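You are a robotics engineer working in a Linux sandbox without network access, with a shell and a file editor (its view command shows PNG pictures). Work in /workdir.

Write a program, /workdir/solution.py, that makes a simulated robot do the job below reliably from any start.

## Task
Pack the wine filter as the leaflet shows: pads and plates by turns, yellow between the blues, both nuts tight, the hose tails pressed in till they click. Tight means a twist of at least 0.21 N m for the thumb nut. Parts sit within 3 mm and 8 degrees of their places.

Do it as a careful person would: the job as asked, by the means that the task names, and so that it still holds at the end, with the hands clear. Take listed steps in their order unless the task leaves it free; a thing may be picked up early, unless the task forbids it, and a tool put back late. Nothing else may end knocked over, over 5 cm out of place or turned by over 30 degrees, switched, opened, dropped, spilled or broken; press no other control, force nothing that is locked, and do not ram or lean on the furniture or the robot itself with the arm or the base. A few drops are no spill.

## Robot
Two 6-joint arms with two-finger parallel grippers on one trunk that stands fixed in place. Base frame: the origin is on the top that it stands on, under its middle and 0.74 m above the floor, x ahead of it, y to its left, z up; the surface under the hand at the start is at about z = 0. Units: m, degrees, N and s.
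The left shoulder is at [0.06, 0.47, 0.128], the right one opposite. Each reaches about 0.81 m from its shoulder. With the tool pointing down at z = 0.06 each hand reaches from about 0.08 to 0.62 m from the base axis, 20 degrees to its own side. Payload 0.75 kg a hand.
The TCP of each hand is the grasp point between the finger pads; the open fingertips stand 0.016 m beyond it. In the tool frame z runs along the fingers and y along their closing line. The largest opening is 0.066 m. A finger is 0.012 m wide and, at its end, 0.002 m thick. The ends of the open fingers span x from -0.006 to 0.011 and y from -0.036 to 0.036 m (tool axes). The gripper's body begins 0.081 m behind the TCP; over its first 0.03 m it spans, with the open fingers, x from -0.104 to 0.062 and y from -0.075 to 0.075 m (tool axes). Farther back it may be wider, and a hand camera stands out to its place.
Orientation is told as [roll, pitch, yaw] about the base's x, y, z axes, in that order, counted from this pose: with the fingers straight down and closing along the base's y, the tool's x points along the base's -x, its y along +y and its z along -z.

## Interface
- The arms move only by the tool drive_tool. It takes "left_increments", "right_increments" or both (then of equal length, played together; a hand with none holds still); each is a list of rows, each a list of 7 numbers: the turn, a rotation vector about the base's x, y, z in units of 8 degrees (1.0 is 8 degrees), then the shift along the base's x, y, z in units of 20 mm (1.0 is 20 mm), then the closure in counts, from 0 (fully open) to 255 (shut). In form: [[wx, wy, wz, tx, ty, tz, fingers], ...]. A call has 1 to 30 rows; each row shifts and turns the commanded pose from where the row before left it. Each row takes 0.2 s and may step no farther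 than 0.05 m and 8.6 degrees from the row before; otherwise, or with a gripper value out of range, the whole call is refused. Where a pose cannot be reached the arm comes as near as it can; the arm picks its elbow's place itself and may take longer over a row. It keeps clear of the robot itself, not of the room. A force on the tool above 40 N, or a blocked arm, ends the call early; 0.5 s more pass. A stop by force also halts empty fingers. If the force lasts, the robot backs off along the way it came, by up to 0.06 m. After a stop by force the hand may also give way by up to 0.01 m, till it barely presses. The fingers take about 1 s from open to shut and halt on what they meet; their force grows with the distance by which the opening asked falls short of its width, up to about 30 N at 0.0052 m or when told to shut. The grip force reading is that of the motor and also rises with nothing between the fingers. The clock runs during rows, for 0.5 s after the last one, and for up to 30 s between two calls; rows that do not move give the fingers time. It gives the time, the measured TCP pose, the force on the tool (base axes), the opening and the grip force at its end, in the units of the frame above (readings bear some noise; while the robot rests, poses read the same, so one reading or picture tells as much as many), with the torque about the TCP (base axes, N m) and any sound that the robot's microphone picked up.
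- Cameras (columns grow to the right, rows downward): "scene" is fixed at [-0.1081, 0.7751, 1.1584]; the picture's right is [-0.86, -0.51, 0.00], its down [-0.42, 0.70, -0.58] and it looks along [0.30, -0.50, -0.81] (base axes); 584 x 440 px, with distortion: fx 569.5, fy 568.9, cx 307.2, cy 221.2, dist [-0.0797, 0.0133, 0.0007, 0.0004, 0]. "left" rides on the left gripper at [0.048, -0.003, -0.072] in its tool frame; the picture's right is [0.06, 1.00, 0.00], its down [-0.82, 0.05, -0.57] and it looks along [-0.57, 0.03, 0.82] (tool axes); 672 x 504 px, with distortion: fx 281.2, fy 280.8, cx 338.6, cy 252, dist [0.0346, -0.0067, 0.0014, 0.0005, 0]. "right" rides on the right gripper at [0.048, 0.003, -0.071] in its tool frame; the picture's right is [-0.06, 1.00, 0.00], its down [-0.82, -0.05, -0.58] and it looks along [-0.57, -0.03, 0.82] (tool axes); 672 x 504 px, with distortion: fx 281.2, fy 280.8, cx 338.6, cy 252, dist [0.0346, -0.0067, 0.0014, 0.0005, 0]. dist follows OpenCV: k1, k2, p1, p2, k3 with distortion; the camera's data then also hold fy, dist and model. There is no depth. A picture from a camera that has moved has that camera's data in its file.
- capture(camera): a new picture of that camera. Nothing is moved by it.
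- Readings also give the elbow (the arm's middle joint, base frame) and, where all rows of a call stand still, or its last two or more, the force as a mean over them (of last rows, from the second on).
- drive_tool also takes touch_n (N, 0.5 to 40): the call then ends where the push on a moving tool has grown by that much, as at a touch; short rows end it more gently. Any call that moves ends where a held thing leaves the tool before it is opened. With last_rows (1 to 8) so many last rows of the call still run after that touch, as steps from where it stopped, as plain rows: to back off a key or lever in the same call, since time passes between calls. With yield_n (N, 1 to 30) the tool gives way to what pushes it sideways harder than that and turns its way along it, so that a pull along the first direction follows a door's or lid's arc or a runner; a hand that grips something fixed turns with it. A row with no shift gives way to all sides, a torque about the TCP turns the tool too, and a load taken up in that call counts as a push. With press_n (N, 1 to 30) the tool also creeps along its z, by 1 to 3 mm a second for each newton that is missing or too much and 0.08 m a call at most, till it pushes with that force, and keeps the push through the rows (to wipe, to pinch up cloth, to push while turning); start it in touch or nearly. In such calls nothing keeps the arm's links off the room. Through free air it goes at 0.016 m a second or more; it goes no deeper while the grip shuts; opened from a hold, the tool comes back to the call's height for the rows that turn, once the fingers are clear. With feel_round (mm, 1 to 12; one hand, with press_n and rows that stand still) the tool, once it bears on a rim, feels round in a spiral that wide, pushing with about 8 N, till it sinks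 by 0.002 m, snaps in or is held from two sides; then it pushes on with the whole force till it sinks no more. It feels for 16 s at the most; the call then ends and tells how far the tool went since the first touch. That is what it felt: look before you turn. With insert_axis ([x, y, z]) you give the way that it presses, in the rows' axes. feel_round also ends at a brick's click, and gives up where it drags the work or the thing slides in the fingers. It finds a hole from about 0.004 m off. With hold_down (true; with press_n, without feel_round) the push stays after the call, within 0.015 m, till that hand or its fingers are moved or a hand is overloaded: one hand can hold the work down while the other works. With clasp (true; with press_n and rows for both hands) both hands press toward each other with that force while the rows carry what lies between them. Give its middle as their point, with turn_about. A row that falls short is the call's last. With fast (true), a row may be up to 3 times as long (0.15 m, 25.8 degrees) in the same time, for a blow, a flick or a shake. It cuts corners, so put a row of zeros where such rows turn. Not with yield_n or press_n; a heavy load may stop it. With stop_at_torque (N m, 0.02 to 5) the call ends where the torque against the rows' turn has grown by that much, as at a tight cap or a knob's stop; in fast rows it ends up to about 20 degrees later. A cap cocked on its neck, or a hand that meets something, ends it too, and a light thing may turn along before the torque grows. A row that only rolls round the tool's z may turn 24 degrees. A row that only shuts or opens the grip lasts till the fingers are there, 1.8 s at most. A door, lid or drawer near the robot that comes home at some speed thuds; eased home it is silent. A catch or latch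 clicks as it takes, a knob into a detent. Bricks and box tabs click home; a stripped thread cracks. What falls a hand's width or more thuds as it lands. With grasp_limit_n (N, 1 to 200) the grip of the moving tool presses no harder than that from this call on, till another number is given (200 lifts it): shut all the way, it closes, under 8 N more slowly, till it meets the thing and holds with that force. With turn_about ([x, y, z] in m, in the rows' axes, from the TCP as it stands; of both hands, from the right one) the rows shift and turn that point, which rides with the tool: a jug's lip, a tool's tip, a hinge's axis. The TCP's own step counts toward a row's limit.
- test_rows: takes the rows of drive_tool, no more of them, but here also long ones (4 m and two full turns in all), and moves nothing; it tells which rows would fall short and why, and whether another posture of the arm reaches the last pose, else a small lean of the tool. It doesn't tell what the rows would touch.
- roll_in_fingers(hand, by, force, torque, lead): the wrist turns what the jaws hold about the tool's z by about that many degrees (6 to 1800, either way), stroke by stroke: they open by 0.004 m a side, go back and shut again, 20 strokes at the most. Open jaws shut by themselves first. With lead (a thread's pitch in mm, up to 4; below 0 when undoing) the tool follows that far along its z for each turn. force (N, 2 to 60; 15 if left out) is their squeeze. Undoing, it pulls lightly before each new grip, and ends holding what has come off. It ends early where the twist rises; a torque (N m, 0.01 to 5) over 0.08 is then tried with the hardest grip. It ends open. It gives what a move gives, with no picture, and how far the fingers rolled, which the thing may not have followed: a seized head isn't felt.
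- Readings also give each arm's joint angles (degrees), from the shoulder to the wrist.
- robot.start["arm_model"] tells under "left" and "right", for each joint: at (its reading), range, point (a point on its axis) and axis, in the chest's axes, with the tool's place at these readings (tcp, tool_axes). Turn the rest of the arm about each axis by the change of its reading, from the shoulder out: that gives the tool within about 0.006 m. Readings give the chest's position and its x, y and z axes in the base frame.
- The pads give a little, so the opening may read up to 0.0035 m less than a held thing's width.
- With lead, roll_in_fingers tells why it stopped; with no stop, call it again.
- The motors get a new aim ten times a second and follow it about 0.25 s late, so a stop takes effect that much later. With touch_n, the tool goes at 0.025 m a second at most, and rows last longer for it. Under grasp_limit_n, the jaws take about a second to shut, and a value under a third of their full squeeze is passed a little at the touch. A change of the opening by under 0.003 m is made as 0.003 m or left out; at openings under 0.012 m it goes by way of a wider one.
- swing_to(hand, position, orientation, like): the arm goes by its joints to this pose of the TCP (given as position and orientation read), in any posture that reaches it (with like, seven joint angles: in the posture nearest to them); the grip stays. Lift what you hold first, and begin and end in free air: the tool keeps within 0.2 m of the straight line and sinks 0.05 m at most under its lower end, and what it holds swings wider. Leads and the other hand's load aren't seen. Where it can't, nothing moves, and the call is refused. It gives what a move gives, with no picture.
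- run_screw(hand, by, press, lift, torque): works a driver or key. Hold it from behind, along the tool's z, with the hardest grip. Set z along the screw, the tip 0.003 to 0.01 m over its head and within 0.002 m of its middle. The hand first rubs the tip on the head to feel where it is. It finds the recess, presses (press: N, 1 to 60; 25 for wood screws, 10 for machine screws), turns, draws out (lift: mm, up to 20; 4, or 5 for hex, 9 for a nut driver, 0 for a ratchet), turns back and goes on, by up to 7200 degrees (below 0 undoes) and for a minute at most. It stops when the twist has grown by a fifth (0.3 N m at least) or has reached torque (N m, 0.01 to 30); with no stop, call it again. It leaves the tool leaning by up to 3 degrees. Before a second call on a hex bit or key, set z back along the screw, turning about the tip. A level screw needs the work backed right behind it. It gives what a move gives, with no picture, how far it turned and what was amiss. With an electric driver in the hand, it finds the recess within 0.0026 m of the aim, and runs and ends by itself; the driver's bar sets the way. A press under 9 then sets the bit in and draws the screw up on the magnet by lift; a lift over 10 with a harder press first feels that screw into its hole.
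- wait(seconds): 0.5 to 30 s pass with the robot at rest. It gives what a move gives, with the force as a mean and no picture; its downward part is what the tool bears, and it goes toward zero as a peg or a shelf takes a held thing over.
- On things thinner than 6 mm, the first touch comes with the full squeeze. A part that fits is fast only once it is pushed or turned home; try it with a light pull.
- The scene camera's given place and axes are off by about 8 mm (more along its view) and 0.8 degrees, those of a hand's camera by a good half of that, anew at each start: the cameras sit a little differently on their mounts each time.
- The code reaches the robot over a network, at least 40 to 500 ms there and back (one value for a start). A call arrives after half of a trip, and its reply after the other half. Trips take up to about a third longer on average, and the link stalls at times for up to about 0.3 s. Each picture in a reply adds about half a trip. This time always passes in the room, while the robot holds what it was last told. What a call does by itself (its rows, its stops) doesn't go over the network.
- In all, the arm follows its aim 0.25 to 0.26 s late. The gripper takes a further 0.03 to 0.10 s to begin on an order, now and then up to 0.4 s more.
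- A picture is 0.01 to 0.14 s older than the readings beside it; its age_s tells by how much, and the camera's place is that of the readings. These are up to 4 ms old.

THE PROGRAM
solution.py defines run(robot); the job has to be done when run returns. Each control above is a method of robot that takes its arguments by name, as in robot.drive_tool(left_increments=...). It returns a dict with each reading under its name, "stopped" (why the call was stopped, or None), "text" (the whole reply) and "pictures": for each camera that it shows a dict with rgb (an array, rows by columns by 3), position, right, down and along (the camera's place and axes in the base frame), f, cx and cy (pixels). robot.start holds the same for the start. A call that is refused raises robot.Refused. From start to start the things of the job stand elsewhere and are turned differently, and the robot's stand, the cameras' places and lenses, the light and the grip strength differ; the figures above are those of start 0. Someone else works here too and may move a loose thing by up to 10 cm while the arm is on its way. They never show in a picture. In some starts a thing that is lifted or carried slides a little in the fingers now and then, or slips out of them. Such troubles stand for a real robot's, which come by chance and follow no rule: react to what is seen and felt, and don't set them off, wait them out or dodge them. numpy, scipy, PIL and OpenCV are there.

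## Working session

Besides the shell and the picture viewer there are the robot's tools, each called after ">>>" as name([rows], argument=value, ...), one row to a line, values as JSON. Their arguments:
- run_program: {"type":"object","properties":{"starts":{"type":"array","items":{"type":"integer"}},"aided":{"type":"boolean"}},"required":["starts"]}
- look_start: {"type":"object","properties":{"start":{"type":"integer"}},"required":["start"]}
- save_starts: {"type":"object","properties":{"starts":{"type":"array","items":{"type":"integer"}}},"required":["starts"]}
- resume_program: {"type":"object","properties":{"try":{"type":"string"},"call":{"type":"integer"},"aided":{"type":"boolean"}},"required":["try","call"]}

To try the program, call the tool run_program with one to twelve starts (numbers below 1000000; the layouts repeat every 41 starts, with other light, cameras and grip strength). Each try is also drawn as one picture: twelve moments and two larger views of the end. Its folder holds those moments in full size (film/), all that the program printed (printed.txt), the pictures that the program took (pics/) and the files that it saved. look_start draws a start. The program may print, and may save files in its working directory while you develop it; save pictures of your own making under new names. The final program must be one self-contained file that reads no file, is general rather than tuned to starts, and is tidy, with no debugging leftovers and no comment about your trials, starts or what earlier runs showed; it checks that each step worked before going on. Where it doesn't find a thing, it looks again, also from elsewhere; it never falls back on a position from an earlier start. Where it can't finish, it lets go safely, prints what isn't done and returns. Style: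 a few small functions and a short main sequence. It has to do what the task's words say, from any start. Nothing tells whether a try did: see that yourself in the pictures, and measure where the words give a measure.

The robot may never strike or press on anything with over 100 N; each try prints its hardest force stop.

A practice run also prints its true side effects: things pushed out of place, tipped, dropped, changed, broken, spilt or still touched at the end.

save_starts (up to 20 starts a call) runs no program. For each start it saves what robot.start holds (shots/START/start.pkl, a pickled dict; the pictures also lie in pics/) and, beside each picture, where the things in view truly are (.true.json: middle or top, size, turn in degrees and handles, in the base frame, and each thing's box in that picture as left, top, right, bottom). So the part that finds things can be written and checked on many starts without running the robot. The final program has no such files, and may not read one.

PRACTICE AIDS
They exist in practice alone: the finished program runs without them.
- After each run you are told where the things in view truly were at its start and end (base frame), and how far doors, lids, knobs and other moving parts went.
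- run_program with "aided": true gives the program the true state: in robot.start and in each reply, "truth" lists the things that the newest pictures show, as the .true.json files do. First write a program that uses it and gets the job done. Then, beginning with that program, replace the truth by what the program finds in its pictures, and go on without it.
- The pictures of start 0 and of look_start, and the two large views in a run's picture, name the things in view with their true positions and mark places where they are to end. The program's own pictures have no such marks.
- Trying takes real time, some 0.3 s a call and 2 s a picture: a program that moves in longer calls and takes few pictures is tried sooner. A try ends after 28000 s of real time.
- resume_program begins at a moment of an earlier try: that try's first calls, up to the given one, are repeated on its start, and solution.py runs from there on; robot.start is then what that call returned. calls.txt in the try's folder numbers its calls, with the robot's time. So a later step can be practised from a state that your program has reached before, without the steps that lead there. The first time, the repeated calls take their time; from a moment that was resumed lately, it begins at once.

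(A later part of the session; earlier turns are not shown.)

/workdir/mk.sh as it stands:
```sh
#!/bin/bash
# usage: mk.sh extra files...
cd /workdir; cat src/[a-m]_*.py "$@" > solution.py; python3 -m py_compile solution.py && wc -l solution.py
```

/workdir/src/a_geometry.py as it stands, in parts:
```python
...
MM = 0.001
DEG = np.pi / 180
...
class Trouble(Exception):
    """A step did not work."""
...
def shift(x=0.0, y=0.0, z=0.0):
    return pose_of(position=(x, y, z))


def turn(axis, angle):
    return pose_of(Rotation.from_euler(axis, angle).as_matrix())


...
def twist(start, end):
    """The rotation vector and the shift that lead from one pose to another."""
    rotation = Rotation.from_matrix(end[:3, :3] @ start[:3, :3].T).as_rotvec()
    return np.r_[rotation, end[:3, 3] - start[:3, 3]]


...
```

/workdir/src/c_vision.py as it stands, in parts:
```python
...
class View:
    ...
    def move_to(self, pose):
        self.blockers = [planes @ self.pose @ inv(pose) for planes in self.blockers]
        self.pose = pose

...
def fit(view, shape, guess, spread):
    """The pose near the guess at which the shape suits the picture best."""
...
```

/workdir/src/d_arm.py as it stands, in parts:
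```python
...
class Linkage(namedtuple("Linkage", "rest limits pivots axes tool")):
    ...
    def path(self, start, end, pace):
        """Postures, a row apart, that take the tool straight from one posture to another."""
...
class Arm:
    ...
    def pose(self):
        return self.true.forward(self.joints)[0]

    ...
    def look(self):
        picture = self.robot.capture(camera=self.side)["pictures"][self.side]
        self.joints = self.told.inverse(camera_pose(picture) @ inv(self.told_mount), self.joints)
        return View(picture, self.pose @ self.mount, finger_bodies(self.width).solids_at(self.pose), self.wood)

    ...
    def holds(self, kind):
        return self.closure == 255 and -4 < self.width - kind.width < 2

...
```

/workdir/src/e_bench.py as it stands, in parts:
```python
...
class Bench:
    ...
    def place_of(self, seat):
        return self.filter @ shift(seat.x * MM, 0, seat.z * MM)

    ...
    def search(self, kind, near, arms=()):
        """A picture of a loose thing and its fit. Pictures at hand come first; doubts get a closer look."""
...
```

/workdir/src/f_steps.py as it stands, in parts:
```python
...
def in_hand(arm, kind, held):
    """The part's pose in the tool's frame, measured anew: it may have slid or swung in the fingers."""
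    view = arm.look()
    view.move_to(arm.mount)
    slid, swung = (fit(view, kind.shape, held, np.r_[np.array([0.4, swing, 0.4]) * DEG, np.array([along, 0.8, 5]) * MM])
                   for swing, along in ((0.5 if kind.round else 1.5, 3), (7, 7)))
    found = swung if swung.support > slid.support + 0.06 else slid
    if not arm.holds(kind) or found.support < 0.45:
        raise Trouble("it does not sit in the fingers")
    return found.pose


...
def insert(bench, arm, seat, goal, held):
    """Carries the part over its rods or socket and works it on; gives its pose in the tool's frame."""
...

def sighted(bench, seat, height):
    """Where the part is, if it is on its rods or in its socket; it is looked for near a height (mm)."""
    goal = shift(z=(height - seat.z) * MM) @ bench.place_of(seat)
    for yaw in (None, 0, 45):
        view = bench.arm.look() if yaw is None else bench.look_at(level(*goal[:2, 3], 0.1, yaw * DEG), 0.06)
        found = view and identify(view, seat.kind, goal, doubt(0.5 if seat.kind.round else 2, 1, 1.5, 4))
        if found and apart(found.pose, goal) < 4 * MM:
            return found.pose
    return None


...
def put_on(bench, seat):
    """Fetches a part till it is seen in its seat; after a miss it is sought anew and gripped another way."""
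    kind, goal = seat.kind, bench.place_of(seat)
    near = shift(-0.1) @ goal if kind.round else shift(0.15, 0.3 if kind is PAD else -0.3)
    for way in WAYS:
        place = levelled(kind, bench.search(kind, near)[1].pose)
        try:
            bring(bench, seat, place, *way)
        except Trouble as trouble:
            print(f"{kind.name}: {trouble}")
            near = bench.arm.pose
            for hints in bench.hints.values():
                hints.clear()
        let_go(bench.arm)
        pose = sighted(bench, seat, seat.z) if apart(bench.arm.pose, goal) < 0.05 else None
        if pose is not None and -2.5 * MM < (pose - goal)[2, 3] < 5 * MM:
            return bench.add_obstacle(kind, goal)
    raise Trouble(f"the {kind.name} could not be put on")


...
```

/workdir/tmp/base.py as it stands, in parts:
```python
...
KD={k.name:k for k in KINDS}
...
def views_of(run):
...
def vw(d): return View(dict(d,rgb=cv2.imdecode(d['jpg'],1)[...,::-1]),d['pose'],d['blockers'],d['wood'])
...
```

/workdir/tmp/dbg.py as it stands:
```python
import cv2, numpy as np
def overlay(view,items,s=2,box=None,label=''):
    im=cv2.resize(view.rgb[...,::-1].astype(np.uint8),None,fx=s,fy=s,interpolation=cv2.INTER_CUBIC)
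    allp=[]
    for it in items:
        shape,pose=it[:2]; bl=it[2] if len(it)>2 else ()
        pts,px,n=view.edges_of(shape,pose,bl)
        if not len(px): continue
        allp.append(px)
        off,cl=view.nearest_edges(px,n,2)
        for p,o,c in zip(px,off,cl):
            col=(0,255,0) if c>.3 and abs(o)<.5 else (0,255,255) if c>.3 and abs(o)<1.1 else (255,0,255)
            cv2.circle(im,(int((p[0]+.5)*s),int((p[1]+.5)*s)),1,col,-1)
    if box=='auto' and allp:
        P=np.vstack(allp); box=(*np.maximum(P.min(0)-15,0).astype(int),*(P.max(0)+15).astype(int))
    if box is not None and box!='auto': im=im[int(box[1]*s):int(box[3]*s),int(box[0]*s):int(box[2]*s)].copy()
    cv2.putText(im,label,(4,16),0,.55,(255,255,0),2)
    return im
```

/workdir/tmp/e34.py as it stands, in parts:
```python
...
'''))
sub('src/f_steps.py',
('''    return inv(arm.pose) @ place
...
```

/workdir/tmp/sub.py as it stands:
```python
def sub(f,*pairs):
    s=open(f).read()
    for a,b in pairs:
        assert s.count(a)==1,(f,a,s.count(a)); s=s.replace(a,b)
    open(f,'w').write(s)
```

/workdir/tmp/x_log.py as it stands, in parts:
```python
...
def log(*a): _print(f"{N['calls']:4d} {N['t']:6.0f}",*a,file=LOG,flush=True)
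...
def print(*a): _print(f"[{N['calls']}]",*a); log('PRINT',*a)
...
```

```bash
cd /workdir; cat src/b_things.py; cat > tmp/wig.py <<'E'
import glob,re,collections
C=collections.defaultdict(collections.Counter); L=[]
for f in sorted(glob.glob('runs/0[23]*/log.txt')):
    kind=None; n=0; lines=[]
    def flush():
        if kind and n:
            C[kind][n]+=1
            if n>1 and 'nut' not in kind and 'washer' not in kind and 'tail' not in kind: L.append((f,kind,lines))
    for l in open(f):
        if 'STEP' in l or 'picked' in l:
            flush(); n=0; lines=[]
            if 'STEP' in l: kind=' '.join(l.split()[5:7])
        if 'wiggled' in l: n+=1
        if 'wiggled' in l or 'in_hand' in l or 'UNSETT' in l: lines.append(l.rstrip())
    flush()
for k in C: print(k,dict(C[k]))
for f,k,l in L[-12:]:
    print(f,k); print('\n'.join(x for i,x in enumerate(l) if not('in_hand' in x and i+1<len(l) and 'in_hand' in l[i+1])))
E
python3 tmp/wig.py | cut -c1-150
```

```text
# ---------------------------------------------------------------- the things (sizes in mm)

ROD_X, ROD_TOP, THREAD_TOP, BED_TOP, SOCKET_X = 72, 106.4, 94, 30, 24
FINGER_X, FINGER_END = 2.5, 16
ON_RIBS = 12  # A part that lies higher than this rests on ribs, with room for the fingertips below it.


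def both(make):
    return make(-1) + make(1)


@functools.cache
def finger_edges(width):
    def one(side):
        def at(x, y, z):
            return x + FINGER_X, side * (width / 2 + y), z
        return (line(at(5, 0, 16), at(-5, 0, 16), 1) + line(at(5, 1.7, 16), at(12.2, 17, -19.7), 1.5)
                + line(at(-5, 0, 16), at(-20.9, 4.2, -30), 2))
    return both(one)


@functools.cache
def finger_bodies(width):
    tip = [(5, 0, 16), (-5, 0, 16), (5, 2, 16), (-5, 2, 16),
           (13.6, 0, -31), (13.6, 26, -31), (-20, 4, -30), (-20, 26, -30)]
    root = [(13, 2, -27), (13, 26, -27), (23, 6, -46), (23, 60, -46), (-20, 4, -30), (-33, 8, -65), (-33, 60, -65)]

    def one(side):
        return sum((solid([(x + FINGER_X, side * (width / 2 + y), z) for x, y, z in corners], 0.8)
                    for corners in (tip, root)), Shape())
    return both(one)


def plate_shape(thickness):
    return slab(0, 88, 28, 0, thickness) + rim(0, 88, 28, 0) + both(lambda side: ring(side * ROD_X, 4.75, thickness))


def drum(x, radius, low, high):
    return post(x, radius, low, high) + ring(x, radius, low) + ring(x, radius, high)


GRIPPER = slab(-21, 83, 75, -150, -81)
HAND_ROOM = rim(7, 28, 75, -81) + ring(0, 55, 0)
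POLE = sum((ring(0, 45, z) for z in range(0, 400, 30)), Shape())
BASE = slab(0, 99.7, 39.75, 0, 17.8) + rim(0, 99.7, 39.75, 1) + slab(0, 88, 28, 18, BED_TOP)
TABS = both(lambda side: slab(side * 111.2, 11.2, 12.3, 0, 3.1) + ring(side * 112.2, 4.65, 7))
RODS = both(lambda side: post(side * ROD_X, 3.8, BED_TOP, ROD_TOP - 1) + ring(side * ROD_X, 3, ROD_TOP))
SOCKETS = both(lambda side: drum(side * SOCKET_X, 9, 12, 24.3) + ring(side * SOCKET_X, 6.3, 24.3))

# A colour is the least and the most of log(red / green), log(blue / green) and log(green), counted from the table's.
COLOURS = {"red": ((-0.08, 0.2, -2), (9, 9, 0.3)), "blue": ((-9, 0.45, -2), (-0.33, 9, 9)),
           "yellow": ((-9, -9, -2), (9, -0.22, 9)), "pale": ((-0.5, 0.13, -0.8), (-0.1, 0.6, 9)),
           "white": ((-0.5, 0.13, 0.25), (-0.1, 0.6, 9)), "dark": ((-0.45, 0.13, -9), (-0.1, 0.55, 0.1))}

# A part's origin is the middle of its underside. It is gripped across its width, with the fingertips at a height.
Kind = namedtuple("Kind", "name colour shape round width thickness fingertips")
FILTER = Kind("filter", "red", BASE + TABS + RODS, False, 80, BED_TOP, 0)
PAD = Kind("filter pad", "white", plate_shape(4), False, 56, 4, -7)
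BLUE = Kind("blue filter plate", "blue", plate_shape(8), False, 56, 8, -6)
YELLOW = BLUE._replace(name="yellow filter plate", colour="yellow")
PRESSURE = Kind("pressure plate", "pale", plate_shape(12) + SOCKETS, False, 56, 12, -6)
WASHER = Kind("thick washer", "dark", drum(0, 11.95, 0, 4) + ring(0, 4.7, 4), True, 24, 4, -5)
NUT = Kind("thumb nut", "yellow", drum(0, 14.75, 4, 16) + ring(0, 4.25, 16), True, 30, 16, 2)
TAIL = Kind("hose tail", "pale", drum(0, 8.85, 11, 23) + post(0, 5.5, 23, 44) + ring(0, 4, 48), True, 18, 48, 13)
KINDS = FILTER, PAD, BLUE, YELLOW, PRESSURE, WASHER, NUT, TAIL


filter pad {1: 297, 2: 19, 3: 1}
blue filter {1: 139, 3: 4, 2: 14, 4: 1}
yellow filter {1: 67, 2: 12}
pressure plate {1: 71, 2: 4}
thick washer {1: 135, 2: 9, 3: 1, 8: 1, 5: 1}
thumb nut {1: 141, 2: 2, 4: 1}
hose tail {1: 134, 2: 2}
runs/032_start48/log.txt blue filter
  87    175   v27 in_hand plate (3.2 -0.6 9.6 h0 t155.9) d [0.1 0.0 -0.0 | -0.7 -0.3 -0.4] s0.86 n102
  96    189   wiggled [1.3 -0.2 -0.0 | 2.1 1.7 9.0] [2.2 2.8 6.5]
  97    189   v28 in_hand plate (3.0 -0.5 9.5 h0 t154.7) d [0.1 -1.2 0.0 | -0.2 0.0 -0.1] s0.90 n106
 101    198   wiggled [0.5 -0.0 0.1 | -0.1 0.0 8.5] [ -5.7 -10.7  10.4]
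 102    198   v29 in_hand plate (3.1 -0.6 9.5 h0 t154.2) d [-0.0 -0.5 0.0 | 0.1 -0.0 -0.0] s0.92 n107
 106    207   wiggled [-0.5 -0.1 0.4 | -1.9 -0.0 -2.9] [1.6 3.1 1.8]
 107    207   v30 in_hand plate (3.0 -0.6 9.4 h0 t154.3) d [0.0 0.1 0.0 | -0.1 0.0 -0.0] s0.88 n104
runs/032_start48/log.txt pressure plate
 300    564   v74 in_hand plate (2.2 -0.4 8.9 h-0 t155.8) d [-0.2 0.1 -0.1 | -0.2 -0.8 -0.7] s0.77 n209
 309    573   UNSETTLED [0.0 -0.5 0.1 | 1.7 0.7 -0.4] [ 7.2 11.6 -4.4]
 310    579   wiggled [0.7 0.2 -0.2 | 0.3 -0.1 8.5] [ 5.2 10.3 -0.1]
 311    579   v75 in_hand plate (2.2 -0.4 8.8 h-0 t155.5) d [0.1 -0.3 0.1 | 0.0 -0.0 -0.0] s0.78 n209
 314    587   wiggled [-0.4 0.4 0.0 | -0.2 -0.0 -3.8] [-3.5 -4.5 -2.4]
 315    587   v76 in_hand plate (2.2 -0.4 8.9 h-0 t155.5) d [-0.1 -0.1 -0.0 | -0.0 0.0 0.0] s0.78 n209
runs/034_start55/log.txt yellow filter
 124    235   v35 in_hand plate (3.5 0.3 9.0 h0 t179.7) d [0.1 -0.0 0.2 | 0.3 -0.8 0.4] s0.95 n112
 132    248   wiggled [0.7 -0.1 0.0 | 0.7 0.6 7.2] [ 6.9 13.4  2.6]
 133    248   v36 in_hand plate (3.5 0.3 9.0 h0 t179.7) d [0.1 -0.1 0.0 | -0.1 0.0 -0.0] s0.94 n111
 135    256   wiggled [-0.3 0.1 0.1 | -1.1 -0.7 3.2] [ 2.   4.4 -1.7]
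 136    256   v37 in_hand plate (3.5 0.3 9.0 h0 t179.7) d [0.0 0.0 0.0 | 0.0 0.0 -0.0] s0.95 n112
runs/035_start35/log.txt yellow filter
 131    251   v37 in_hand plate (2.0 0.0 9.5 h-1 t179.9) d [-0.1 0.3 -0.4 | 1.0 0.0 -0.9] s0.90 n107
 135    261   wiggled [0.9 -0.6 0.0 | 0.5 1.7 8.7] [ 7.8 10.7  8.4]
 136    261   v38 in_hand plate (2.3 0.0 9.4 h-1 t179.4) d [-0.1 -0.7 0.1 | 0.3 0.0 -0.2] s0.92 n110
 145    271   UNSETTLED [-0.3 -0.1 -0.2 | 0.0 -0.7 -1.4] [ 9.4 11.9  1. ]
 146    276   wiggled [-0.1 0.3 0.0 | -0.7 -0.7 0.6] [ 3.4  2.5 -0.9]
 147    276   v39 in_hand plate (2.3 0.0 9.4 h-1 t179.3) d [0.0 -0.0 0.0 | -0.0 -0.0 0.0] s0.93 n111
runs/036_start4109/log.txt blue filter
 173    321   v46 in_hand plate (2.2 0.3 9.6 h0 t171.7) d [-0.1 0.0 0.0 | -0.4 0.3 -0.3] s0.96 n114
 180    333   wiggled [0.3 0.0 -0.2 | 0.6 -0.9 5.4] [5.4 9.9 1.6]
 181    333   v47 in_hand plate (2.2 0.3 9.6 h0 t171.7) d [-0.0 -0.0 -0.0 | -0.0 0.0 -0.0] s0.97 n114
 184    342   wiggled [0.3 -0.4 0.2 | -0.5 -0.7 3.7] [ 7.4 12.   0.6]
 185    342   v48 in_hand plate (2.2 0.3 9.6 h0 t171.7) d [-0.0 0.0 -0.0 | -0.0 -0.0 -0.0] s0.96 n113
runs/036_start4112/log.txt pressure plate
 246    508   v61 in_hand plate (1.3 -0.0 11.0 h0 t179.5) d [-0.3 0.0 0.0 | -0.1 -0.0 0.6] s0.79 n234
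 248    516   wiggled [0.4 0.0 -0.1 | 0.6 0.7 4.7] [ 5.2 13.1 -1.9]
 249    516   v62 in_hand plate (1.3 -0.0 11.0 h0 t179.4) d [-0.1 -0.0 -0.0 | 0.0 0.0 -0.0] s0.81 n241
 254    528   wiggled [-0.3 0.2 0.2 | -0.2 -0.7 -4.8] [ 1.7  5.  -0.3]
 255    528   v63 in_hand plate (1.3 -0.0 11.0 h0 t179.4) d [0.0 0.2 0.0 | -0.0 -0.0 0.0] s0.80 n237
runs/036_start4113/log.txt filter pad
  99    194   v30 in_hand pad (1.5 0.1 8.4 h-0 t179.9) d [-0.0 -0.1 -0.1 | -0.3 0.1 -0.2] s0.92 n117
 103    204   wiggled [-0.9 -0.5 0.0 | 1.0 -2.1 8.4] [ 5.  -7.9 13.2]
 104    204   v31 in_hand pad (1.2 0.1 8.2 h-0 t179.1) d [-0.0 -0.9 -0.0 | -0.3 0.0 -0.2] s0.94 n118
 113    218   wiggled [0.3 0.3 0.0 | -0.4 0.6 -1.3] [ 0.7 -0.6  2.2]
 114    218   v32 in_hand pad (1.4 0.1 8.1 h-0 t179.9) d [0.0 0.9 0.0 | 0.2 -0.0 -0.1] s0.86 n109
runs/036_start4121/log.txt filter pad
  45    107   v17 in_hand pad (3.4 -0.3 8.0 h-0 t164.2) d [0.1 0.1 0.1 | -0.3 -0.3 0.0] s0.89 n111
  54    125   wiggled [-0.8 -0.6 0.0 | 0.5 -2.8 8.6] [-0.8  1.5  8.4]
  55    125   v18 in_hand pad (3.3 -0.3 7.8 h-0 t163.5) d [0.0 -0.6 0.0 | -0.1 0.0 -0.2] s0.93 n115
  58    134   wiggled [0.6 0.4 -0.2 | -0.5 1.7 -3.9] [-1.4  0.6  2.1]
  59    134   v19 in_hand pad (3.4 -0.3 7.7 h-0 t162.9) d [0.0 -0.7 -0.1 | 0.1 -0.0 -0.1] s0.85 n106
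runs/036_start4121/log.txt blue filter
  79    179   v24 in_hand plate (3.3 0.2 10.2 h0 t179.5) d [-0.1 0.3 0.1 | -0.3 0.2 0.2] s0.93 n112
  88    192   UNSETTLED [-0.1 0.1 0.0 | 0.5 -0.6 -0.5] [ 3.2  4.4 -2.1]
  89    198   wiggled [1.3 -0.5 -0.1 | 2.1 3.6 8.4] [ 0.7  1.2 12.1]
  90    198   v25 in_hand plate (3.1 0.2 10.1 h0 t179.5) d [-0.0 -1.0 -0.0 | -0.2 -0.0 -0.1] s0.96 n116
  95    210   wiggled [-0.1 -0.1 0.0 | 0.4 -1.1 1.5] [0.9 1.7 1.9]
  96    210   v26 in_hand plate (3.0 0.2 10.1 h0 t179.5) d [-0.1 0.0 0.0 | -0.1 0.0 0.0] s0.95 n115
runs/036_start4121/log.txt filter pad
 116    251   v31 in_hand pad (4.4 -0.3 8.5 h-0 t164.3) d [0.0 0.1 0.1 | 0.1 -0.3 -0.1] s0.92 n112
 126    270   wiggled [-0.7 -0.3 -0.1 | -1.6 -2.5 8.5] [-1.3  3.8  8.4]
 127    270   v32 in_hand pad (4.4 -0.3 8.2 h0 t163.8) d [0.1 -0.5 0.1 | -0.1 0.0 -0.3] s0.92 n113
 132    282   wiggled [0.4 0.1 -0.4 | 0.8 0.2 -2.8] [ 0.6 -3.2  1. ]
 133    282   v33 in_hand pad (4.4 -0.4 8.2 h0 t164.5) d [-0.1 0.7 0.0 | 0.1 -0.0 -0.0] s0.89 n108
runs/036_start4124/log.txt blue filter
 195    384   v53 in_hand plate (-0.5 0.0 20.1 h0 t156.3) d [-0.1 0.5 0.1 | -2.9 0.0 10.5] s0.94 n119
 204    394   UNSETTLED [0.2 0.2 0.3 | -0.6 0.2 2.4] [ 8.9 17.4  0.8]
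 205    400   wiggled [1.0 -0.4 0.1 | -0.7 2.9 8.3] [5.2 9.2 7.6]
 206    400   v54 in_hand plate (-0.4 0.0 19.9 h-0 t155.4) d [-0.1 -0.9 -0.0 | -0.0 -0.0 -0.2] s0.96 n121
 210    410   wiggled [0.2 -0.4 0.1 | 0.2 0.4 2.0] [ 6.1 13.   0.5]
 211    410   v55 in_hand plate (-0.5 0.0 19.9 h-0 t155.4) d [-0.1 0.0 -0.0 | -0.0 -0.0 -0.0] s0.95 n120
runs/036_start4131/log.txt blue filter
  75    166   v24 in_hand plate (1.7 -0.0 9.5 h0 t164.4) d [0.1 0.2 0.1 | -0.7 -0.0 -0.0] s0.95 n111
  77    174   wiggled [0.3 -0.2 -0.0 | -0.4 0.2 5.0] [2.9 5.6 0.5]
  78    174   v25 in_hand plate (1.7 -0.0 9.5 h0 t164.6) d [0.0 0.2 0.0 | 0.0 -0.0 -0.0] s0.96 n112
  87    185   UNSETTLED [0.0 -0.0 -0.1 | -0.0 -1.2 -0.4] [ 9.6 14.1  1.6]
  88    191   wiggled [-0.2 -0.1 -0.0 | -0.3 0.4 -2.9] [ 0.6 -1.1  0.3]
  89    191   v26 in_hand plate (1.7 -0.0 9.5 h0 t164.4) d [0.0 -0.2 0.0 | -0.1 0.0 -0.0] s0.89 n104
```

```bash
cd /workdir; grep -E "STEP|in_hand|wiggled|shut|REPLY|PRINT|plan" runs/036_start4124/log.txt | cut -c1-150 | head -80; cat > tmp/slid.py <<'E'
import glob,re
for f in sorted(glob.glob('runs/0[123]*/log.txt')):
    last=None
    for l in open(f):
        m=re.search(r'(v\d+) in_hand.* d \[(\S+) (\S+) (\S+) \| (\S+) (\S+) (\S+)\] s(\S+)',l)
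        if m and m[1]!=last and (abs(float(m[5]))>2.5 or abs(float(m[7]))>3.5) and float(m[8])>0.55:
            print(f[5:-8],l.rstrip()[:130]); last=m[1]
E
python3 tmp/slid.py | tail -50
```

```text
  36     75 STEP 0 put_on filter pad 0 real 59
  41     91   plan left lean 0 x 2 (250.6 356.4 16.4 h98 t0.0) (289.7 112.9 97.4 h99 t0.0)
  50    106   shut 55.4 [0.3 0.4 3.9]
  53    112   v21 in_hand pad (3.5 0.1 8.0 h0 t179.6) d [-0.2 0.1 -0.1 | 0.2 0.1 0.5] s0.92 n106
  53    112   v21 in_hand pad (3.5 0.1 8.0 h0 t179.6) d [-0.2 0.1 -0.1 | 0.2 0.1 0.5] s0.92 n106
  63    128   wiggled [-0.0 0.2 -0.2 | 0.0 0.4 -0.3] [-0.7 -0.8  2.1]
  64    128   v22 in_hand pad (3.4 0.1 8.0 h0 t179.6) d [0.1 -0.0 0.0 | -0.2 0.0 -0.0] s0.86 n100
  64    128   v22 in_hand pad (3.4 0.1 8.0 h0 t179.6) d [0.1 -0.0 0.0 | -0.2 0.0 -0.1] s0.86 n100
  68    135 STEP 1 put_on blue filter plate 0 real 111
  73    151   plan right lean 24 x 7 (193.5 -196.5 16.3 h-87 t0.0) (289.7 112.9 97.4 h-81 t0.0)
  81    165   shut 55.1 [1.1 1.7 6.2]
  84    172   v28 in_hand plate (3.7 0.0 10.0 h-0 t155.7) d [-0.4 0.1 0.4 | 0.0 0.0 0.1] s0.88 n108
  84    172   v28 in_hand plate (3.7 0.0 10.0 h-0 t155.7) d [-0.4 0.1 0.4 | 0.0 0.0 0.1] s0.88 n108
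  89    183   wiggled [-0.1 -0.0 -0.1 | 0.7 -0.1 -0.2] [-4.4 -9.9 -1.3]
  90    183   v29 in_hand plate (0.9 0.0 16.5 h-0 t155.4) d [0.0 -0.3 -0.1 | -2.8 -0.0 6.5] s0.86 n107
  90    183   v29 in_hand plate (0.8 0.0 16.5 h-0 t155.4) d [0.0 -0.3 -0.1 | -2.8 -0.0 6.5] s0.86 n107
  94    190 STEP 2 put_on filter pad 0 real 151
  97    198   plan left lean 0 x 2 (336.8 368.1 15.5 h98 t0.0) (289.7 112.9 97.4 h99 t0.0)
 106    214   shut 55.4 [-0.8  0.8 -0.5]
 109    220   v34 in_hand pad (2.2 0.1 9.8 h-0 t179.8) d [-0.1 0.0 -0.0 | -0.2 0.1 0.5] s0.91 n108
 109    220   v34 in_hand pad (2.2 0.1 9.8 h-0 t179.8) d [-0.1 0.0 -0.0 | -0.2 0.1 0.5] s0.91 n108
 114    231   wiggled [0.2 0.6 -0.0 | -0.2 0.4 0.7] [-2.3  1.4  0.3]
 115    231   v35 in_hand pad (1.9 0.1 9.8 h0 t178.4) d [0.0 1.5 0.0 | -0.2 0.0 -0.0] s0.86 n102
 115    231   v35 in_hand pad (1.9 0.1 9.8 h0 t178.3) d [0.0 1.5 0.0 | -0.3 0.0 -0.0] s0.85 n102
 119    237 STEP 3 put_on yellow filter plate 0 real 191
 126    256   plan right lean 24 x 7 (367.5 -188.7 16.9 h-87 t0.0) (289.7 112.9 97.4 h-81 t0.0)
 138    274   shut 55.1 [2.7 1.  0. ]
 141    281   v42 in_hand plate (2.9 -0.0 10.6 h-0 t155.8) d [-0.1 0.1 0.1 | -0.7 -0.0 0.2] s0.87 n107
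 141    281   v42 in_hand plate (2.9 -0.0 10.6 h-0 t155.9) d [-0.1 0.1 0.1 | -0.7 -0.0 0.2] s0.87 n107
 145    291   wiggled [0.2 0.1 0.0 | 0.4 -1.5 1.9] [-1.5 -2.3 -0.2]
 146    291   v43 in_hand plate (3.2 -0.0 10.7 h-0 t155.4) d [0.0 -0.5 0.0 | 0.2 0.0 0.1] s0.92 n114
 146    291   v43 in_hand plate (3.2 -0.0 10.7 h-0 t155.4) d [0.0 -0.5 0.0 | 0.2 0.0 0.1] s0.92 n113
 150    297 STEP 4 put_on filter pad 0 real 234
 153    306   plan left lean 0 x 2 (422.6 380.8 15.1 h98 t0.0) (289.7 112.9 97.4 h99 t0.0)
 165    325   shut 55.4 [2.  0.5 3.5]
 168    332   v48 in_hand pad (3.4 0.1 9.7 h0 t179.7) d [-0.1 -0.1 -0.0 | -0.2 0.1 0.2] s0.90 n105
 168    332   v48 in_hand pad (3.4 0.1 9.7 h0 t179.7) d [-0.1 -0.1 -0.0 | -0.2 0.1 0.2] s0.91 n105
 175    345   wiggled [-0.0 0.2 -0.1 | 0.2 -1.0 0.4] [ 1.3 -1.2  2.4]
 176    345   v49 in_hand pad (3.2 0.1 9.6 h0 t179.6) d [-0.0 0.1 -0.0 | -0.2 -0.0 -0.1] s0.88 n102
 176    345   v49 in_hand pad (3.1 0.1 9.6 h0 t179.6) d [-0.0 0.1 -0.0 | -0.3 -0.0 -0.1] s0.88 n102
 180    350 STEP 5 put_on blue filter plate 0 real 279
 180    350   plan right lean 24 x 7 (285.0 -201.3 12.2 h94 t3.2) (289.7 112.9 97.4 h-81 t0.0)
 191    372   shut 55.1 [0.5 1.6 2.5]
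 195    384   v53 in_hand plate (-0.4 0.0 20.1 h0 t156.3) d [-0.1 0.4 0.1 | -2.8 0.0 10.5] s0.93 n119
 195    384   v53 in_hand plate (-0.5 0.0 20.1 h0 t156.3) d [-0.1 0.5 0.1 | -2.9 0.0 10.5] s0.94 n119
 205    400   wiggled [1.0 -0.4 0.1 | -0.7 2.9 8.3] [5.2 9.2 7.6]
 206    400   v54 in_hand plate (-0.5 0.0 19.9 h-0 t155.4) d [-0.1 -0.9 -0.0 | -0.0 -0.0 -0.2] s0.95 n120
 206    400   v54 in_hand plate (-0.4 0.0 19.9 h-0 t155.4) d [-0.1 -0.9 -0.0 | -0.0 -0.0 -0.2] s0.96 n121
 210    410   wiggled [0.2 -0.4 0.1 | 0.2 0.4 2.0] [ 6.1 13.   0.5]
 211    410   v55 in_hand plate (-0.5 0.0 19.9 h-0 t155.4) d [-0.1 0.0 -0.0 | -0.0 -0.0 -0.0] s0.95 n120
 211    410   v55 in_hand plate (-0.5 0.0 19.9 h-0 t155.4) d [-0.1 0.0 -0.0 | -0.0 -0.0 -0.0] s0.95 n120
 215    416 STEP 6 put_on filter pad 0 real 332
 222    436   plan left lean 0 x 2 (508.5 392.7 14.7 h98 t0.0) (289.7 112.9 97.4 h99 t0.0)
 235    458   shut 55.4 [-1.9 -0.2  0.2]
 238    464   v62 in_hand pad (1.5 0.1 9.4 h-0 t179.6) d [-0.1 -0.2 0.2 | 0.0 0.1 0.1] s0.92 n110
 238    464   v62 in_hand pad (1.5 0.1 9.4 h-0 t179.5) d [-0.1 -0.2 0.2 | 0.0 0.1 0.1] s0.92 n110
 241    473   wiggled [-0.2 0.1 0.3 | 2.2 0.4 0.6] [ 1.1 -0.7  6.7]
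 242    473   v63 in_hand pad (-7.2 3.1 2.8 h0 t179.5) d [-0.1 -0.0 0.5 | -8.7 3.0 -6.6] s0.74 n93
 242    473   v63 in_hand pad (-7.5 3.1 2.8 h0 t179.5) d [-0.2 0.0 0.5 | -9.0 3.0 -6.6] s0.75 n94
 248    485   REPLY stopped in row 23 (left hand): the held thing left the tool; the commanded pose is now the measured one heard None
 249    485   v64 in_hand pad (-7.8 1.5 1.6 h-0 t178.5) d [0.0 -1.0 -0.3 | -0.6 -1.6 -1.1] s0.35 n25
 249    485   v64 in_hand pad (-5.6 2.6 -3.4 h0 t177.1) d [0.0 3.3 0.1 | 1.6 -0.5 -6.2] s0.35 n24
 249    485 PRINT filter pad: it does not sit in the fingers
 345    727 PRINT Stopped: no filter pad is to be seen. Not done: put_on filter pad; put_on pressure plate; put_on thick washer; put_on thick washer; 
020_start0   45     85   v17 in_hand pad (1.5 -0.0 15.1 h-180 t179.7) d [-0.1 0.3 0.1 | -0.4 0.6 7.0] s0.93 n114
020_start0   97    174   v28 in_hand pad (1.3 -0.1 11.7 h-180 t179.6) d [-0.1 0.3 -0.2 | -0.6 -0.2 4.0] s0.93 n114
020_start0  166    293   v43 in_hand plate (1.4 0.1 13.2 h-180 t171.8) d [-0.0 -0.1 0.1 | -1.2 -0.9 4.4] s0.97 n117
020_start3   68    145   v23 in_hand plate (2.4 0.2 15.0 h180 t179.8) d [-0.1 0.1 0.1 | -0.1 0.1 5.1] s0.91 n111
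021_start1  224    381   v53 in_hand pad (2.3 0.1 14.7 h-180 t179.6) d [-0.1 -0.4 0.1 | -0.4 0.6 6.4] s0.93 n112
021_start15  107    201   v30 in_hand pad (2.6 -0.3 15.1 h180 t172.6) d [0.1 0.3 -0.1 | -0.7 -0.0 7.1] s0.88 n108
021_start15  124    232   v34 in_hand plate (2.2 -0.2 15.1 h-180 t179.9) d [-0.0 -0.1 0.1 | -0.4 -0.8 5.1] s0.97 n121
021_start15  171    316   v44 in_hand plate (1.4 -0.2 15.5 h-180 t179.6) d [0.1 0.3 0.4 | -0.5 -0.5 6.2] s0.98 n124
021_start2  108    190   v30 in_hand pad (2.8 -0.1 11.7 h180 t179.9) d [0.0 0.1 -0.2 | 0.4 0.7 3.9] s0.96 n118
021_start2  149    256   v37 in_hand plate (2.8 0.0 15.8 h-180 t176.8) d [0.0 -2.9 0.4 | -0.0 0.0 6.0] s0.96 n116
021_start2  194    331   v46 in_hand plate (1.9 0.0 13.9 h-180 t179.8) d [-0.2 -0.1 0.1 | -0.2 0.3 5.2] s0.98 n119
021_start23  225    412   v60 in_hand plate (3.3 0.2 15.8 h-180 t179.5) d [-0.1 0.2 -0.4 | 4.4 -0.7 -0.8] s0.77 n224
024_start18   78    168   v23 in_hand plate (1.0 0.2 12.8 h180 t148.1) d [-0.1 -0.0 0.1 | -2.6 0.7 3.5] s0.89 n98
025_start14  346    661   v89 in_hand nut (2.1 -0.2 20.4 h0 t132.2) d [0.0 -0.2 -0.0 | -2.9 0.1 5.1] s0.72 n58
025_start19  504    920   v113 in_hand nut (1.7 0.0 17.2 h0 t145.9) d [-0.0 -1.5 0.0 | -3.8 0.1 4.9] s0.72 n55
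025_start20   78    171   v25 in_hand plate (2.8 -0.4 12.0 h-0 t171.9) d [0.0 -0.1 -0.0 | -0.6 -1.1 3.6] s0.94 n107
025_start26   92    196   v29 in_hand pad (0.2 -0.5 16.2 h1 t164.5) d [0.1 0.4 0.3 | -2.9 0.1 6.7] s0.93 n117
025_start26  148    304   v42 in_hand pad (0.4 -0.3 13.6 h-0 t164.3) d [-0.0 0.2 -0.1 | -3.0 -0.2 6.0] s0.93 n118
028_start20532   97    197   v30 in_hand pad (3.1 0.2 15.1 h-0 t179.8) d [-0.0 0.0 -0.1 | -0.0 0.0 7.0] s0.86 n103
028_start20532  169    326   v48 in_hand plate (-0.7 0.2 15.2 h0 t156.2) d [-0.1 0.4 -0.1 | -3.3 -0.4 5.7] s0.94 n118
028_start20532  226    431   v62 in_hand plate (-0.3 0.3 15.5 h0 t156.1) d [-0.4 0.1 0.1 | -3.2 0.8 6.1] s0.80 n235
028_start33   47     96   v18 in_hand pad (1.3 -0.3 14.1 h-0 t179.4) d [-0.0 -0.5 0.0 | -0.8 -1.4 6.0] s0.97 n121
028_start34   95    189   v30 in_hand pad (3.5 -0.5 13.2 h-0 t179.8) d [0.0 0.1 -0.9 | 0.3 -0.7 5.7] s0.89 n103
028_start34  233    434   v62 in_hand plate (2.3 -0.1 14.8 h0 t171.8) d [0.0 -0.3 -0.0 | -0.7 -0.4 5.6] s0.76 n219
028_start41038  211    482   v54 in_hand pad (1.4 -0.2 10.8 h-0 t179.9) d [-0.1 0.1 -0.0 | -0.4 0.7 3.7] s0.94 n118
028_start4129   97    212   v30 in_hand pad (2.8 -0.3 13.1 h-0 t179.6) d [-0.1 0.0 -0.0 | -0.8 0.1 4.6] s0.96 n119
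028_start4129  199    396   v54 in_hand pad (2.3 -0.3 12.2 h-0 t179.7) d [0.0 0.3 0.1 | -0.5 -0.9 4.3] s0.93 n115
028_start902039  164    318   v44 in_hand pad (3.5 0.0 13.8 h-0 t179.8) d [-0.1 -0.2 0.1 | 0.4 1.5 5.8] s0.93 n109
028_start902039  222    428   v58 in_hand pad (2.5 -0.0 11.6 h-0 t179.8) d [0.0 -0.1 0.1 | 0.5 1.0 3.6] s0.95 n111
032_start43  364    714   v87 in_hand washer (0.4 0.0 14.7 h-0 t169.2) d [0.0 -0.1 -0.0 | 2.6 2.8 -0.3] s0.82 n49
032_start46   64    125   v21 in_hand pad (2.0 0.2 15.5 h0 t179.7) d [0.0 0.3 0.4 | 0.0 0.6 6.3] s0.95 n119
034_start35  134    254   v37 in_hand plate (1.7 -0.1 15.1 h0 t179.5) d [-0.0 0.2 0.1 | -0.1 -0.3 4.9] s0.91 n111
034_start35  163    304   v43 in_hand pad (0.8 -0.5 15.2 h0 t164.4) d [0.1 0.6 -0.2 | -2.9 -0.0 7.0] s0.94 n118
034_start55  328    592   v82 in_hand nut (4.5 2.3 15.2 h-0 t115.8) d [0.0 -8.1 -0.0 | -3.0 0.8 0.4] s0.68 n40
034_start55  332    601   v83 in_hand nut (3.1 2.6 18.8 h-0 t122.4) d [-0.1 -6.6 0.2 | -1.4 0.3 3.6] s0.63 n52
034_start55  369    661   v90 in_hand nut (-0.9 1.8 2.3 h-0 t122.6) d [-0.1 -2.5 0.2 | -5.1 -0.2 -15.0] s0.62 n40
035_start137  234    436   v61 in_hand plate (2.8 0.2 14.2 h0 t179.9) d [-0.2 -0.1 0.0 | -0.0 0.2 4.7] s0.84 n245
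035_start64  154    311   v43 in_hand pad (2.4 -0.1 15.2 h0 t179.8) d [-0.0 0.3 0.0 | -0.5 -0.1 7.4] s0.98 n121
035_start96   70    148   v23 in_hand plate (1.4 0.2 13.9 h0 t179.9) d [-0.0 -0.1 0.1 | -0.5 0.2 4.0] s0.96 n119
036_start4106   72    153   v25 in_hand plate (1.6 0.3 17.5 h0 t179.9) d [-0.0 0.1 -0.1 | -0.7 0.3 6.9] s0.96 n117
036_start4109   97    189   v29 in_hand pad (2.8 -0.1 12.1 h-0 t179.8) d [-0.1 0.1 -0.0 | 0.1 -0.1 4.0] s0.92 n115
036_start4124   90    183   v29 in_hand plate (0.9 0.0 16.5 h-0 t155.4) d [0.0 -0.3 -0.1 | -2.8 -0.0 6.5] s0.86 n107
036_start4124  195    384   v53 in_hand plate (-0.4 0.0 20.1 h0 t156.3) d [-0.1 0.4 0.1 | -2.8 0.0 10.5] s0.93 n119
036_start4124  242    473   v63 in_hand pad (-7.2 3.1 2.8 h0 t179.5) d [-0.1 -0.0 0.5 | -8.7 3.0 -6.6] s0.74 n93
```

```bash
cd /workdir; export OMP_NUM_THREADS=1; cat src/c_vision.py | sed -n 1,200p; cat > tmp/roll.py <<'E'
exec(open('tmp/base.py').read())
def fmt(t): return '['+' '.join(f'{v:.1f}' for v in t[:3]/DEG)+' | '+' '.join(f'{v:.1f}' for v in t[3:]/MM)+']'
V,F,S=views_of('036_start4124'); ims=[]
for n in (62,63,29,53,54):
    v=vw(V[n]); f=F[n][0]; v.move_to(f['pose']); k=KD[f['kind']]
    print(n, 'blockers', len(V[n]['blockers']))
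    for r in (-30,-15,0,15,30):
        g=f['guess']@turn('x',r*DEG)
        t=time.time(); o=fit(v,k.shape,g,np.r_[np.array([8,3,0.4])*DEG,np.array([3,0.8,6])*MM])
        print(n,r,fmt(twist(f['guess'],o.pose)),round(o.support,2),round(o.count),round(time.time()-t,2))
E
python3 tmp/roll.py
```

```text
# ---------------------------------------------------------------- pictures

class View:
    """A picture, the pose of its camera, the solids in its way, and the tint that the table's wood has in it."""

    def __init__(self, picture, pose, blockers=(), wood=None):
        self.pose, self.blockers, self.wood = pose, list(blockers), wood
        self.rgb = picture["rgb"].astype(np.float32)
        self.focal = np.array([picture["f"], picture.get("fy", picture["f"])])
        self.centre = np.array([picture["cx"], picture["cy"]])
        self.dist = np.array(picture.get("dist", np.zeros(5)), float)
        self.smooth = cv2.GaussianBlur(self.rgb, (0, 0), 1.0)
        red, green, blue = cv2.split(np.log(self.smooth + 4))
        self.tint = np.dstack([red - green, blue - green, green])
        dx, dy = (cv2.Sobel(self.smooth, -1, *order, scale=1 / 8) for order in ((1, 0), (0, 1)))
        xx, yy, xy = (dx * dx).sum(2), (dy * dy).sum(2), (dx * dy).sum(2)
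        self.grain = np.dstack([xx - yy, 2 * xy]) / (xx + yy + 30)[..., None]

    def move_to(self, pose):
        self.blockers = [planes @ self.pose @ inv(pose) for planes in self.blockers]
        self.pose = pose

    def project(self, points):
        """The pixels of points; those far outside the field of view get (-999, -999)."""
        local = carry(inv(self.pose), points)
        x, y = (local[..., i] / np.maximum(local[..., 2], 1e-4) for i in (0, 1))
        k1, k2, p1, p2, k3 = self.dist
        rr = x * x + y * y
        gain = 1 + rr * (k1 + rr * (k2 + rr * k3))
        bent = np.stack([x * gain + 2 * p1 * x * y + p2 * (rr + 2 * x * x),
                         y * gain + 2 * p2 * x * y + p1 * (rr + 2 * y * y)], axis=-1)
        return np.where((rr < 3)[..., None], bent * self.focal + self.centre, -999.0)

    def inside(self, pixels, margin=4):
        return ((pixels >= margin) & (pixels < np.array(self.rgb.shape[1::-1]) - margin)).all(axis=-1)

    def sees(self, points, blockers=()):
        return self.inside(self.project(points)) & ~hidden(points, self.pose[:3, 3], [*self.blockers, *blockers])

    def edges_of(self, shape, pose):
        """The visible edge points of a shape, their pixels, and their normals in the picture."""
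        edges = shape.outline(carry(inv(pose), self.pose[:3, 3]))
        points, along = carry(pose, edges[:, :3]), edges[:, 3:] @ pose[:3, :3].T
        seen = self.sees(points, shape.solids_at(pose))
        points, along = points[seen], along[seen]
        pixels = self.project(points)
        step = self.project(points + 1e-4 * along) - pixels
        return points, pixels, step[:, ::-1] * (1, -1) / (norm(step, axis=1, keepdims=True) + 1e-12)

    def slopes(self, points, normals, origin):
        """How far edge points move along their normals for a twist about the origin."""
        local = carry(inv(self.pose), points)
        across = normals * self.focal / local[:, 2:]
        pull = np.c_[across, -(across * local[:, :2]).sum(1) / local[:, 2]] @ self.pose[:3, :3].T
        return np.c_[np.cross(points - origin, pull), pull]

    def nearest_edges(self, pixels, normals, reach):
        """The offset to the likeliest edge along each normal, and that edge's clearness (0 to 1)."""
        offsets = np.arange(-reach - 1.5, reach + 1.6, 0.5)
        lines = pixels[:, None] + offsets[:, None] * normals[:, None]
        beside = (normals[:, ::-1] * (1, -1))[:, None]
        strips = [sampled(self.rgb, lines + k * beside, cv2.INTER_CUBIC) for k in (-1.2, 0, 1.2)]
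        profile = sum(strips) / 3
        rise = norm(profile[:, 4:] + profile[:, 3:-1] - profile[:, 1:-3] - profile[:, :-4], axis=2) / 3
        skew = norm(strips[2] - strips[0], axis=2)[:, 3:-3] / 2.4
        before, peak, after, offsets = rise[:, :-2], rise[:, 1:-1], rise[:, 2:], offsets[3:-3]
        clear = peak ** 2 / (peak ** 2 + 30) * ((peak >= before) & (peak > after) & (skew < 0.7 * peak + 2))
        best = np.arange(len(pixels)), (clear * peak ** 0.25 * np.exp(-(offsets / reach) ** 2)).argmax(axis=1)
        finer = 0.25 * (after - before)[best] / np.maximum((2 * peak - before - after)[best], 1e-6)
        return offsets[best[1]] + finer.clip(-0.5, 0.5), clear[best]


def sampled(image, pixels, method=cv2.INTER_LINEAR):
    return cv2.remap(image, pixels.astype(np.float32), None, method, borderMode=cv2.BORDER_REPLICATE)


# ---------------------------------------------------------------- fitting shapes to pictures

Fit = namedtuple("Fit", "pose support count covariance")


def doubt(tilt_deg, yaw_deg, side_mm, height_mm):
    """How far a guessed pose may be off, as the six parts of a twist."""
    return np.r_[np.array([tilt_deg, tilt_deg, yaw_deg]) * DEG, np.array([side_mm, side_mm, height_mm]) * MM]


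def refine(view, shape, pose, guess, spread):
    """Draws the shape's edges onto the nearest edges of the picture."""
    prior = np.diag(spread ** -2.0)
    for reach in (6, 4, 3, 2, 2, 2):
        points, pixels, normals = view.edges_of(shape, pose)
        if len(points) < 8:
            return Fit(pose, 0, 0, inv(prior))
        slopes, (offsets, clear) = view.slopes(points, normals, pose[:3, 3]), view.nearest_edges(pixels, normals, reach)
        step, scale = np.zeros(6), reach ** 2 / 8
        for width in (3 * scale, 1.5 * scale, scale):
            weighted = slopes.T * clear / (1 + ((offsets - slopes @ step) / width) ** 2) ** 2 / (0.5 + scale) ** 2
            knowledge = weighted @ slopes + prior
            step = np.linalg.solve(knowledge, weighted @ offsets + prior @ twist(pose, guess))
        pose = nudged(pose, step)
    agreed = np.minimum(2 * clear, 1) * np.exp(-(offsets - slopes @ step) ** 2)
    return Fit(pose, agreed.mean(), agreed.sum(), inv(knowledge))


def likely_shifts(view, shape, pose, span):
    """The pose, shifted across the picture to where its outline suits best, each with its score."""
    points, pixels, normals = view.edges_of(shape, pose)
    if len(points) < 8:
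        return []
    metres = np.median(carry(inv(view.pose), points)[:, 2]) / view.focal[0]
    count = min(int(span / metres / 1.5) + 1, 30)
    steps = np.arange(-count, count + 1) * 1.5
    grid = np.stack(np.meshgrid(steps, steps), axis=-1)
    few = slice(None, None, 1 + len(points) // 150)
    grain = sampled(view.grain, pixels[few] + grid.reshape(-1, 1, 2))
    wanted = np.c_[normals[few, 0] ** 2 - normals[few, 1] ** 2, 2 * normals[few, 0] * normals[few, 1]]
    score = (grain.reshape(len(grain), -1) @ wanted.ravel()).reshape(grid.shape[:2]) / len(wanted)
    peaks = score == cv2.dilate(score, np.ones((5, 5)))
    best = np.argsort(-score[peaks])[:3]
    return [(value, shift(*view.pose[:3, :2] @ move * metres) @ pose)
            for value, move in zip(score[peaks][best], grid[peaks][best])]


def fit(view, shape, guess, spread):
    """The pose near the guess at which the shape suits the picture best."""
    sight = guess[:3, 3] - view.pose[:3, 3]
    deeper, turned = np.r_[0, 0, 0, spread[3:] * sight / norm(sight)], spread * (np.arange(6) == spread[:3].argmax())
    shifts = [found for a, b in itertools.product((-1.2, 0, 1.2), repeat=2)
              for found in likely_shifts(view, shape, nudged(guess, a * deeper + b * turned), 2.5 * spread[3:].max())]
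    starts = [guess] + [pose for _, pose in sorted(shifts, key=lambda found: -found[0])[:6]]
    fits = [refine(view, shape, start, guess, spread) for start in starts]
    return max(fits, key=lambda found: found.count * found.support - norm(twist(guess, found.pose) / spread) ** 2 / 4)


def true_mount(view, width):
    """The pose of a hand's camera in the tool's frame, from where the fingers show in its picture."""
    fits = [fit(view, finger_edges(width), shift(*depth * MM * view.pose[:3, 2]), doubt(0.35, 0.35, 6, 6))
            for depth in range(-20, 21, 4)]
    return inv(max(fits, key=lambda found: found.count).pose) @ view.pose


def camera_pose(picture):
    return pose_of(squared_up(np.c_[picture["right"], picture["down"], picture["along"]]), picture["position"])


62 blockers 4
62 -30 [20.4 -0.4 0.3 | -1.7 2.6 -4.8] 0.67 112 0.1
62 -15 [-0.2 -0.2 0.2 | 0.1 0.1 0.1] 0.9 107 0.1
62 0 [-0.3 -0.2 0.2 | 0.1 0.1 0.1] 0.9 107 0.1
62 15 [-0.4 -0.2 0.2 | 0.0 0.1 0.1] 0.9 107 0.1
62 30 [-21.9 -0.1 0.1 | -1.4 -2.6 -5.0] 0.68 114 0.1
63 blockers 4
63 -30 [21.4 -0.9 0.5 | 0.8 -1.1 5.5] 0.54 89 0.09
63 -15 [-0.2 0.0 0.5 | -2.9 3.0 -6.5] 0.73 88 0.09
63 0 [-13.0 0.1 0.4 | -0.2 1.1 -7.4] 0.91 104 0.09
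63 15 [-13.1 0.1 0.4 | -0.2 1.1 -7.4] 0.91 104 0.09
63 30 [-13.2 0.1 0.4 | -0.1 1.1 -7.4] 0.9 104 0.09
29 blockers 4
29 -30 [27.6 -0.8 12.8 | -4.9 0.9 -6.4] 0.59 91 0.11
29 -15 [14.0 -0.7 6.4 | -0.8 0.4 5.4] 0.7 91 0.11
29 0 [0.1 -0.3 -0.1 | -2.8 -0.0 6.5] 0.83 104 0.11
29 15 [-13.7 -0.8 -6.3 | -2.4 0.1 2.4] 0.76 133 0.11
29 30 [-27.7 -0.6 -12.7 | -1.6 2.3 7.6] 0.59 109 0.1
53 blockers 4
53 -30 [27.2 0.5 12.1 | 3.0 -3.0 12.4] 0.59 104 0.1
53 -15 [13.4 0.5 6.0 | 0.1 0.2 9.4] 0.67 88 0.11
53 0 [-0.1 0.5 0.1 | -2.9 0.0 10.5] 0.91 116 0.12
53 15 [-13.7 0.5 -6.0 | -5.8 0.0 4.5] 0.75 135 0.1
53 30 [-27.6 0.5 -12.2 | -1.7 -0.9 -1.9] 0.57 94 0.1
54 blockers 4
54 -30 [28.4 -0.8 12.7 | -1.4 -3.8 -0.0] 0.61 111 0.1
54 -15 [13.6 -1.0 6.2 | 10.2 3.3 15.0] 0.75 129 0.11
54 0 [-0.2 -0.9 -0.1 | -0.0 -0.0 -0.2] 0.94 119 0.11
54 15 [-13.7 -1.1 -6.1 | -7.6 2.9 3.5] 0.73 143 0.1
54 30 [-27.1 -1.1 -12.2 | 5.6 2.7 4.6] 0.56 100 0.1
```

```bash
cd /workdir; export OMP_NUM_THREADS=1; cat > tmp/roll2.py <<'E'
exec(open('tmp/base.py').read())
from multiprocessing import Pool
def fmt(t): return '['+' '.join(f'{v:.1f}' for v in t[:3]/DEG)+' | '+' '.join(f'{v:.1f}' for v in t[3:]/MM)+']'
def one(run):
    V,F,S=views_of(run); out=[]
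    for n,fs in F.items():
        fs=[f for f in fs if f['who']=='in_hand']
        if len(fs)!=2: continue
        v=vw(V[n]); f=fs[0]; v.move_to(f['pose']); k=KD[f['kind']]
        o=fit(v,k.shape,f['guess'],np.r_[np.array([8,1.5,0.4])*DEG,np.array([3,0.8,5])*MM])
        best=max(fs[0]['support']+.06,fs[1]['support'])
        out.append((run,n,k.name,o.support-best,np.degrees(np.arcsin(o.pose[1,2])),np.degrees(np.arcsin(f['guess'][1,2])),fs[0]['support'],fs[1]['support'],o.support))
    return out
runs=[d.split('/')[1] for d in sorted(glob.glob('runs/03[2456]*/views.pk'))]
with Pool(2) as p: R=sum(p.map(one,runs),[])
print(len(R))
for r in R:
    if r[3]>-0.01 or abs(r[5])>4: print(r[0],r[1],r[2],*[f'{x:.2f}' for x in r[3:]])
E
python3 tmp/roll2.py
```

```text
748
034_start55 89 thumb nut 0.04 -0.72 0.27 0.59 0.50 0.69
034_start55 90 thumb nut 0.06 -0.71 0.18 0.64 0.62 0.76
034_start55 91 thumb nut 0.03 -0.51 0.08 0.66 0.73 0.75
035_start137 121 hose tail 0.03 1.13 0.04 0.69 0.70 0.78
035_start35 79 thumb nut 0.00 -0.27 0.27 0.72 0.78 0.78
035_start96 74 thumb nut 0.00 -1.94 -0.21 0.36 0.30 0.42
035_start96 86 thumb nut 0.04 -2.04 0.00 0.74 0.73 0.84
036_start4109 102 hose tail 0.00 -1.41 -0.14 0.72 0.71 0.78
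036_start4124 63 filter pad 0.11 -13.03 0.01 0.74 0.75 0.91
036_start4124 64 filter pad -0.01 -0.94 -0.12 0.35 0.35 0.41
```

```bash
cd /workdir; cp -r src /tmp/src_before_roll; grep -n "sighted" src/*.py; python3 - <<'E'
import sys; sys.path.insert(0,'tmp')
from sub import sub
sub('src/f_steps.py',
('''measured anew: it may have slid or swung in the fingers."""
    view = arm.look()
    view.move_to(arm.mount)
    slid, swung = (fit(view, kind.shape, held, np.r_[np.array([0.4, swing, 0.4]) * DEG, np.array([along, 0.8, 5]) * MM])
                   for swing, along in ((0.5 if kind.round else 1.5, 3), (7, 7)))
    found = swung if swung.support > slid.support + 0.06 else slid
    if not arm.holds(kind) or found.support < 0.45:
        raise Trouble("it does not sit in the fingers")
''','''measured anew: it may have slid, swung or rolled in the fingers."""
    view = arm.look()
    view.move_to(arm.mount)
    fits = [fit(view, kind.shape, held, np.r_[np.array([roll, swing, 0.4]) * DEG, np.array([along, 0.8, 5]) * MM])
            for roll, swing, along in ((0.4, 0.5 if kind.round else 1.5, 3), (0.4, 7, 7), (8, 1.5, 3))]
    found = max(fits, key=lambda found: found.support + 0.06 * (found is fits[0]))
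    if not arm.holds(kind) or found.support < 0.45 or abs(found.pose[1, 2]) > 7 * DEG:
        raise Trouble("it does not sit in the fingers")
'''),
('''def sighted(bench, seat, height):
    """Where the part is, if it is on its rods or in its socket; it is looked for near a height (mm)."""
    goal = shift(z=(height - seat.z) * MM) @ bench.place_of(seat)
''','''def sighted(bench, seat):
    """Where the part is, if it is on its rods or in its socket."""
    goal = bench.place_of(seat)
'''),
('sighted(bench, seat, seat.z)','sighted(bench, seat)'))
E
./mk.sh tmp/x_log.py
```

```text
src/f_steps.py:94:def sighted(bench, seat, height):
src/f_steps.py:159:        pose = sighted(bench, seat, seat.z) if apart(bench.arm.pose, goal) < 0.05 else None
1196 solution.py
```

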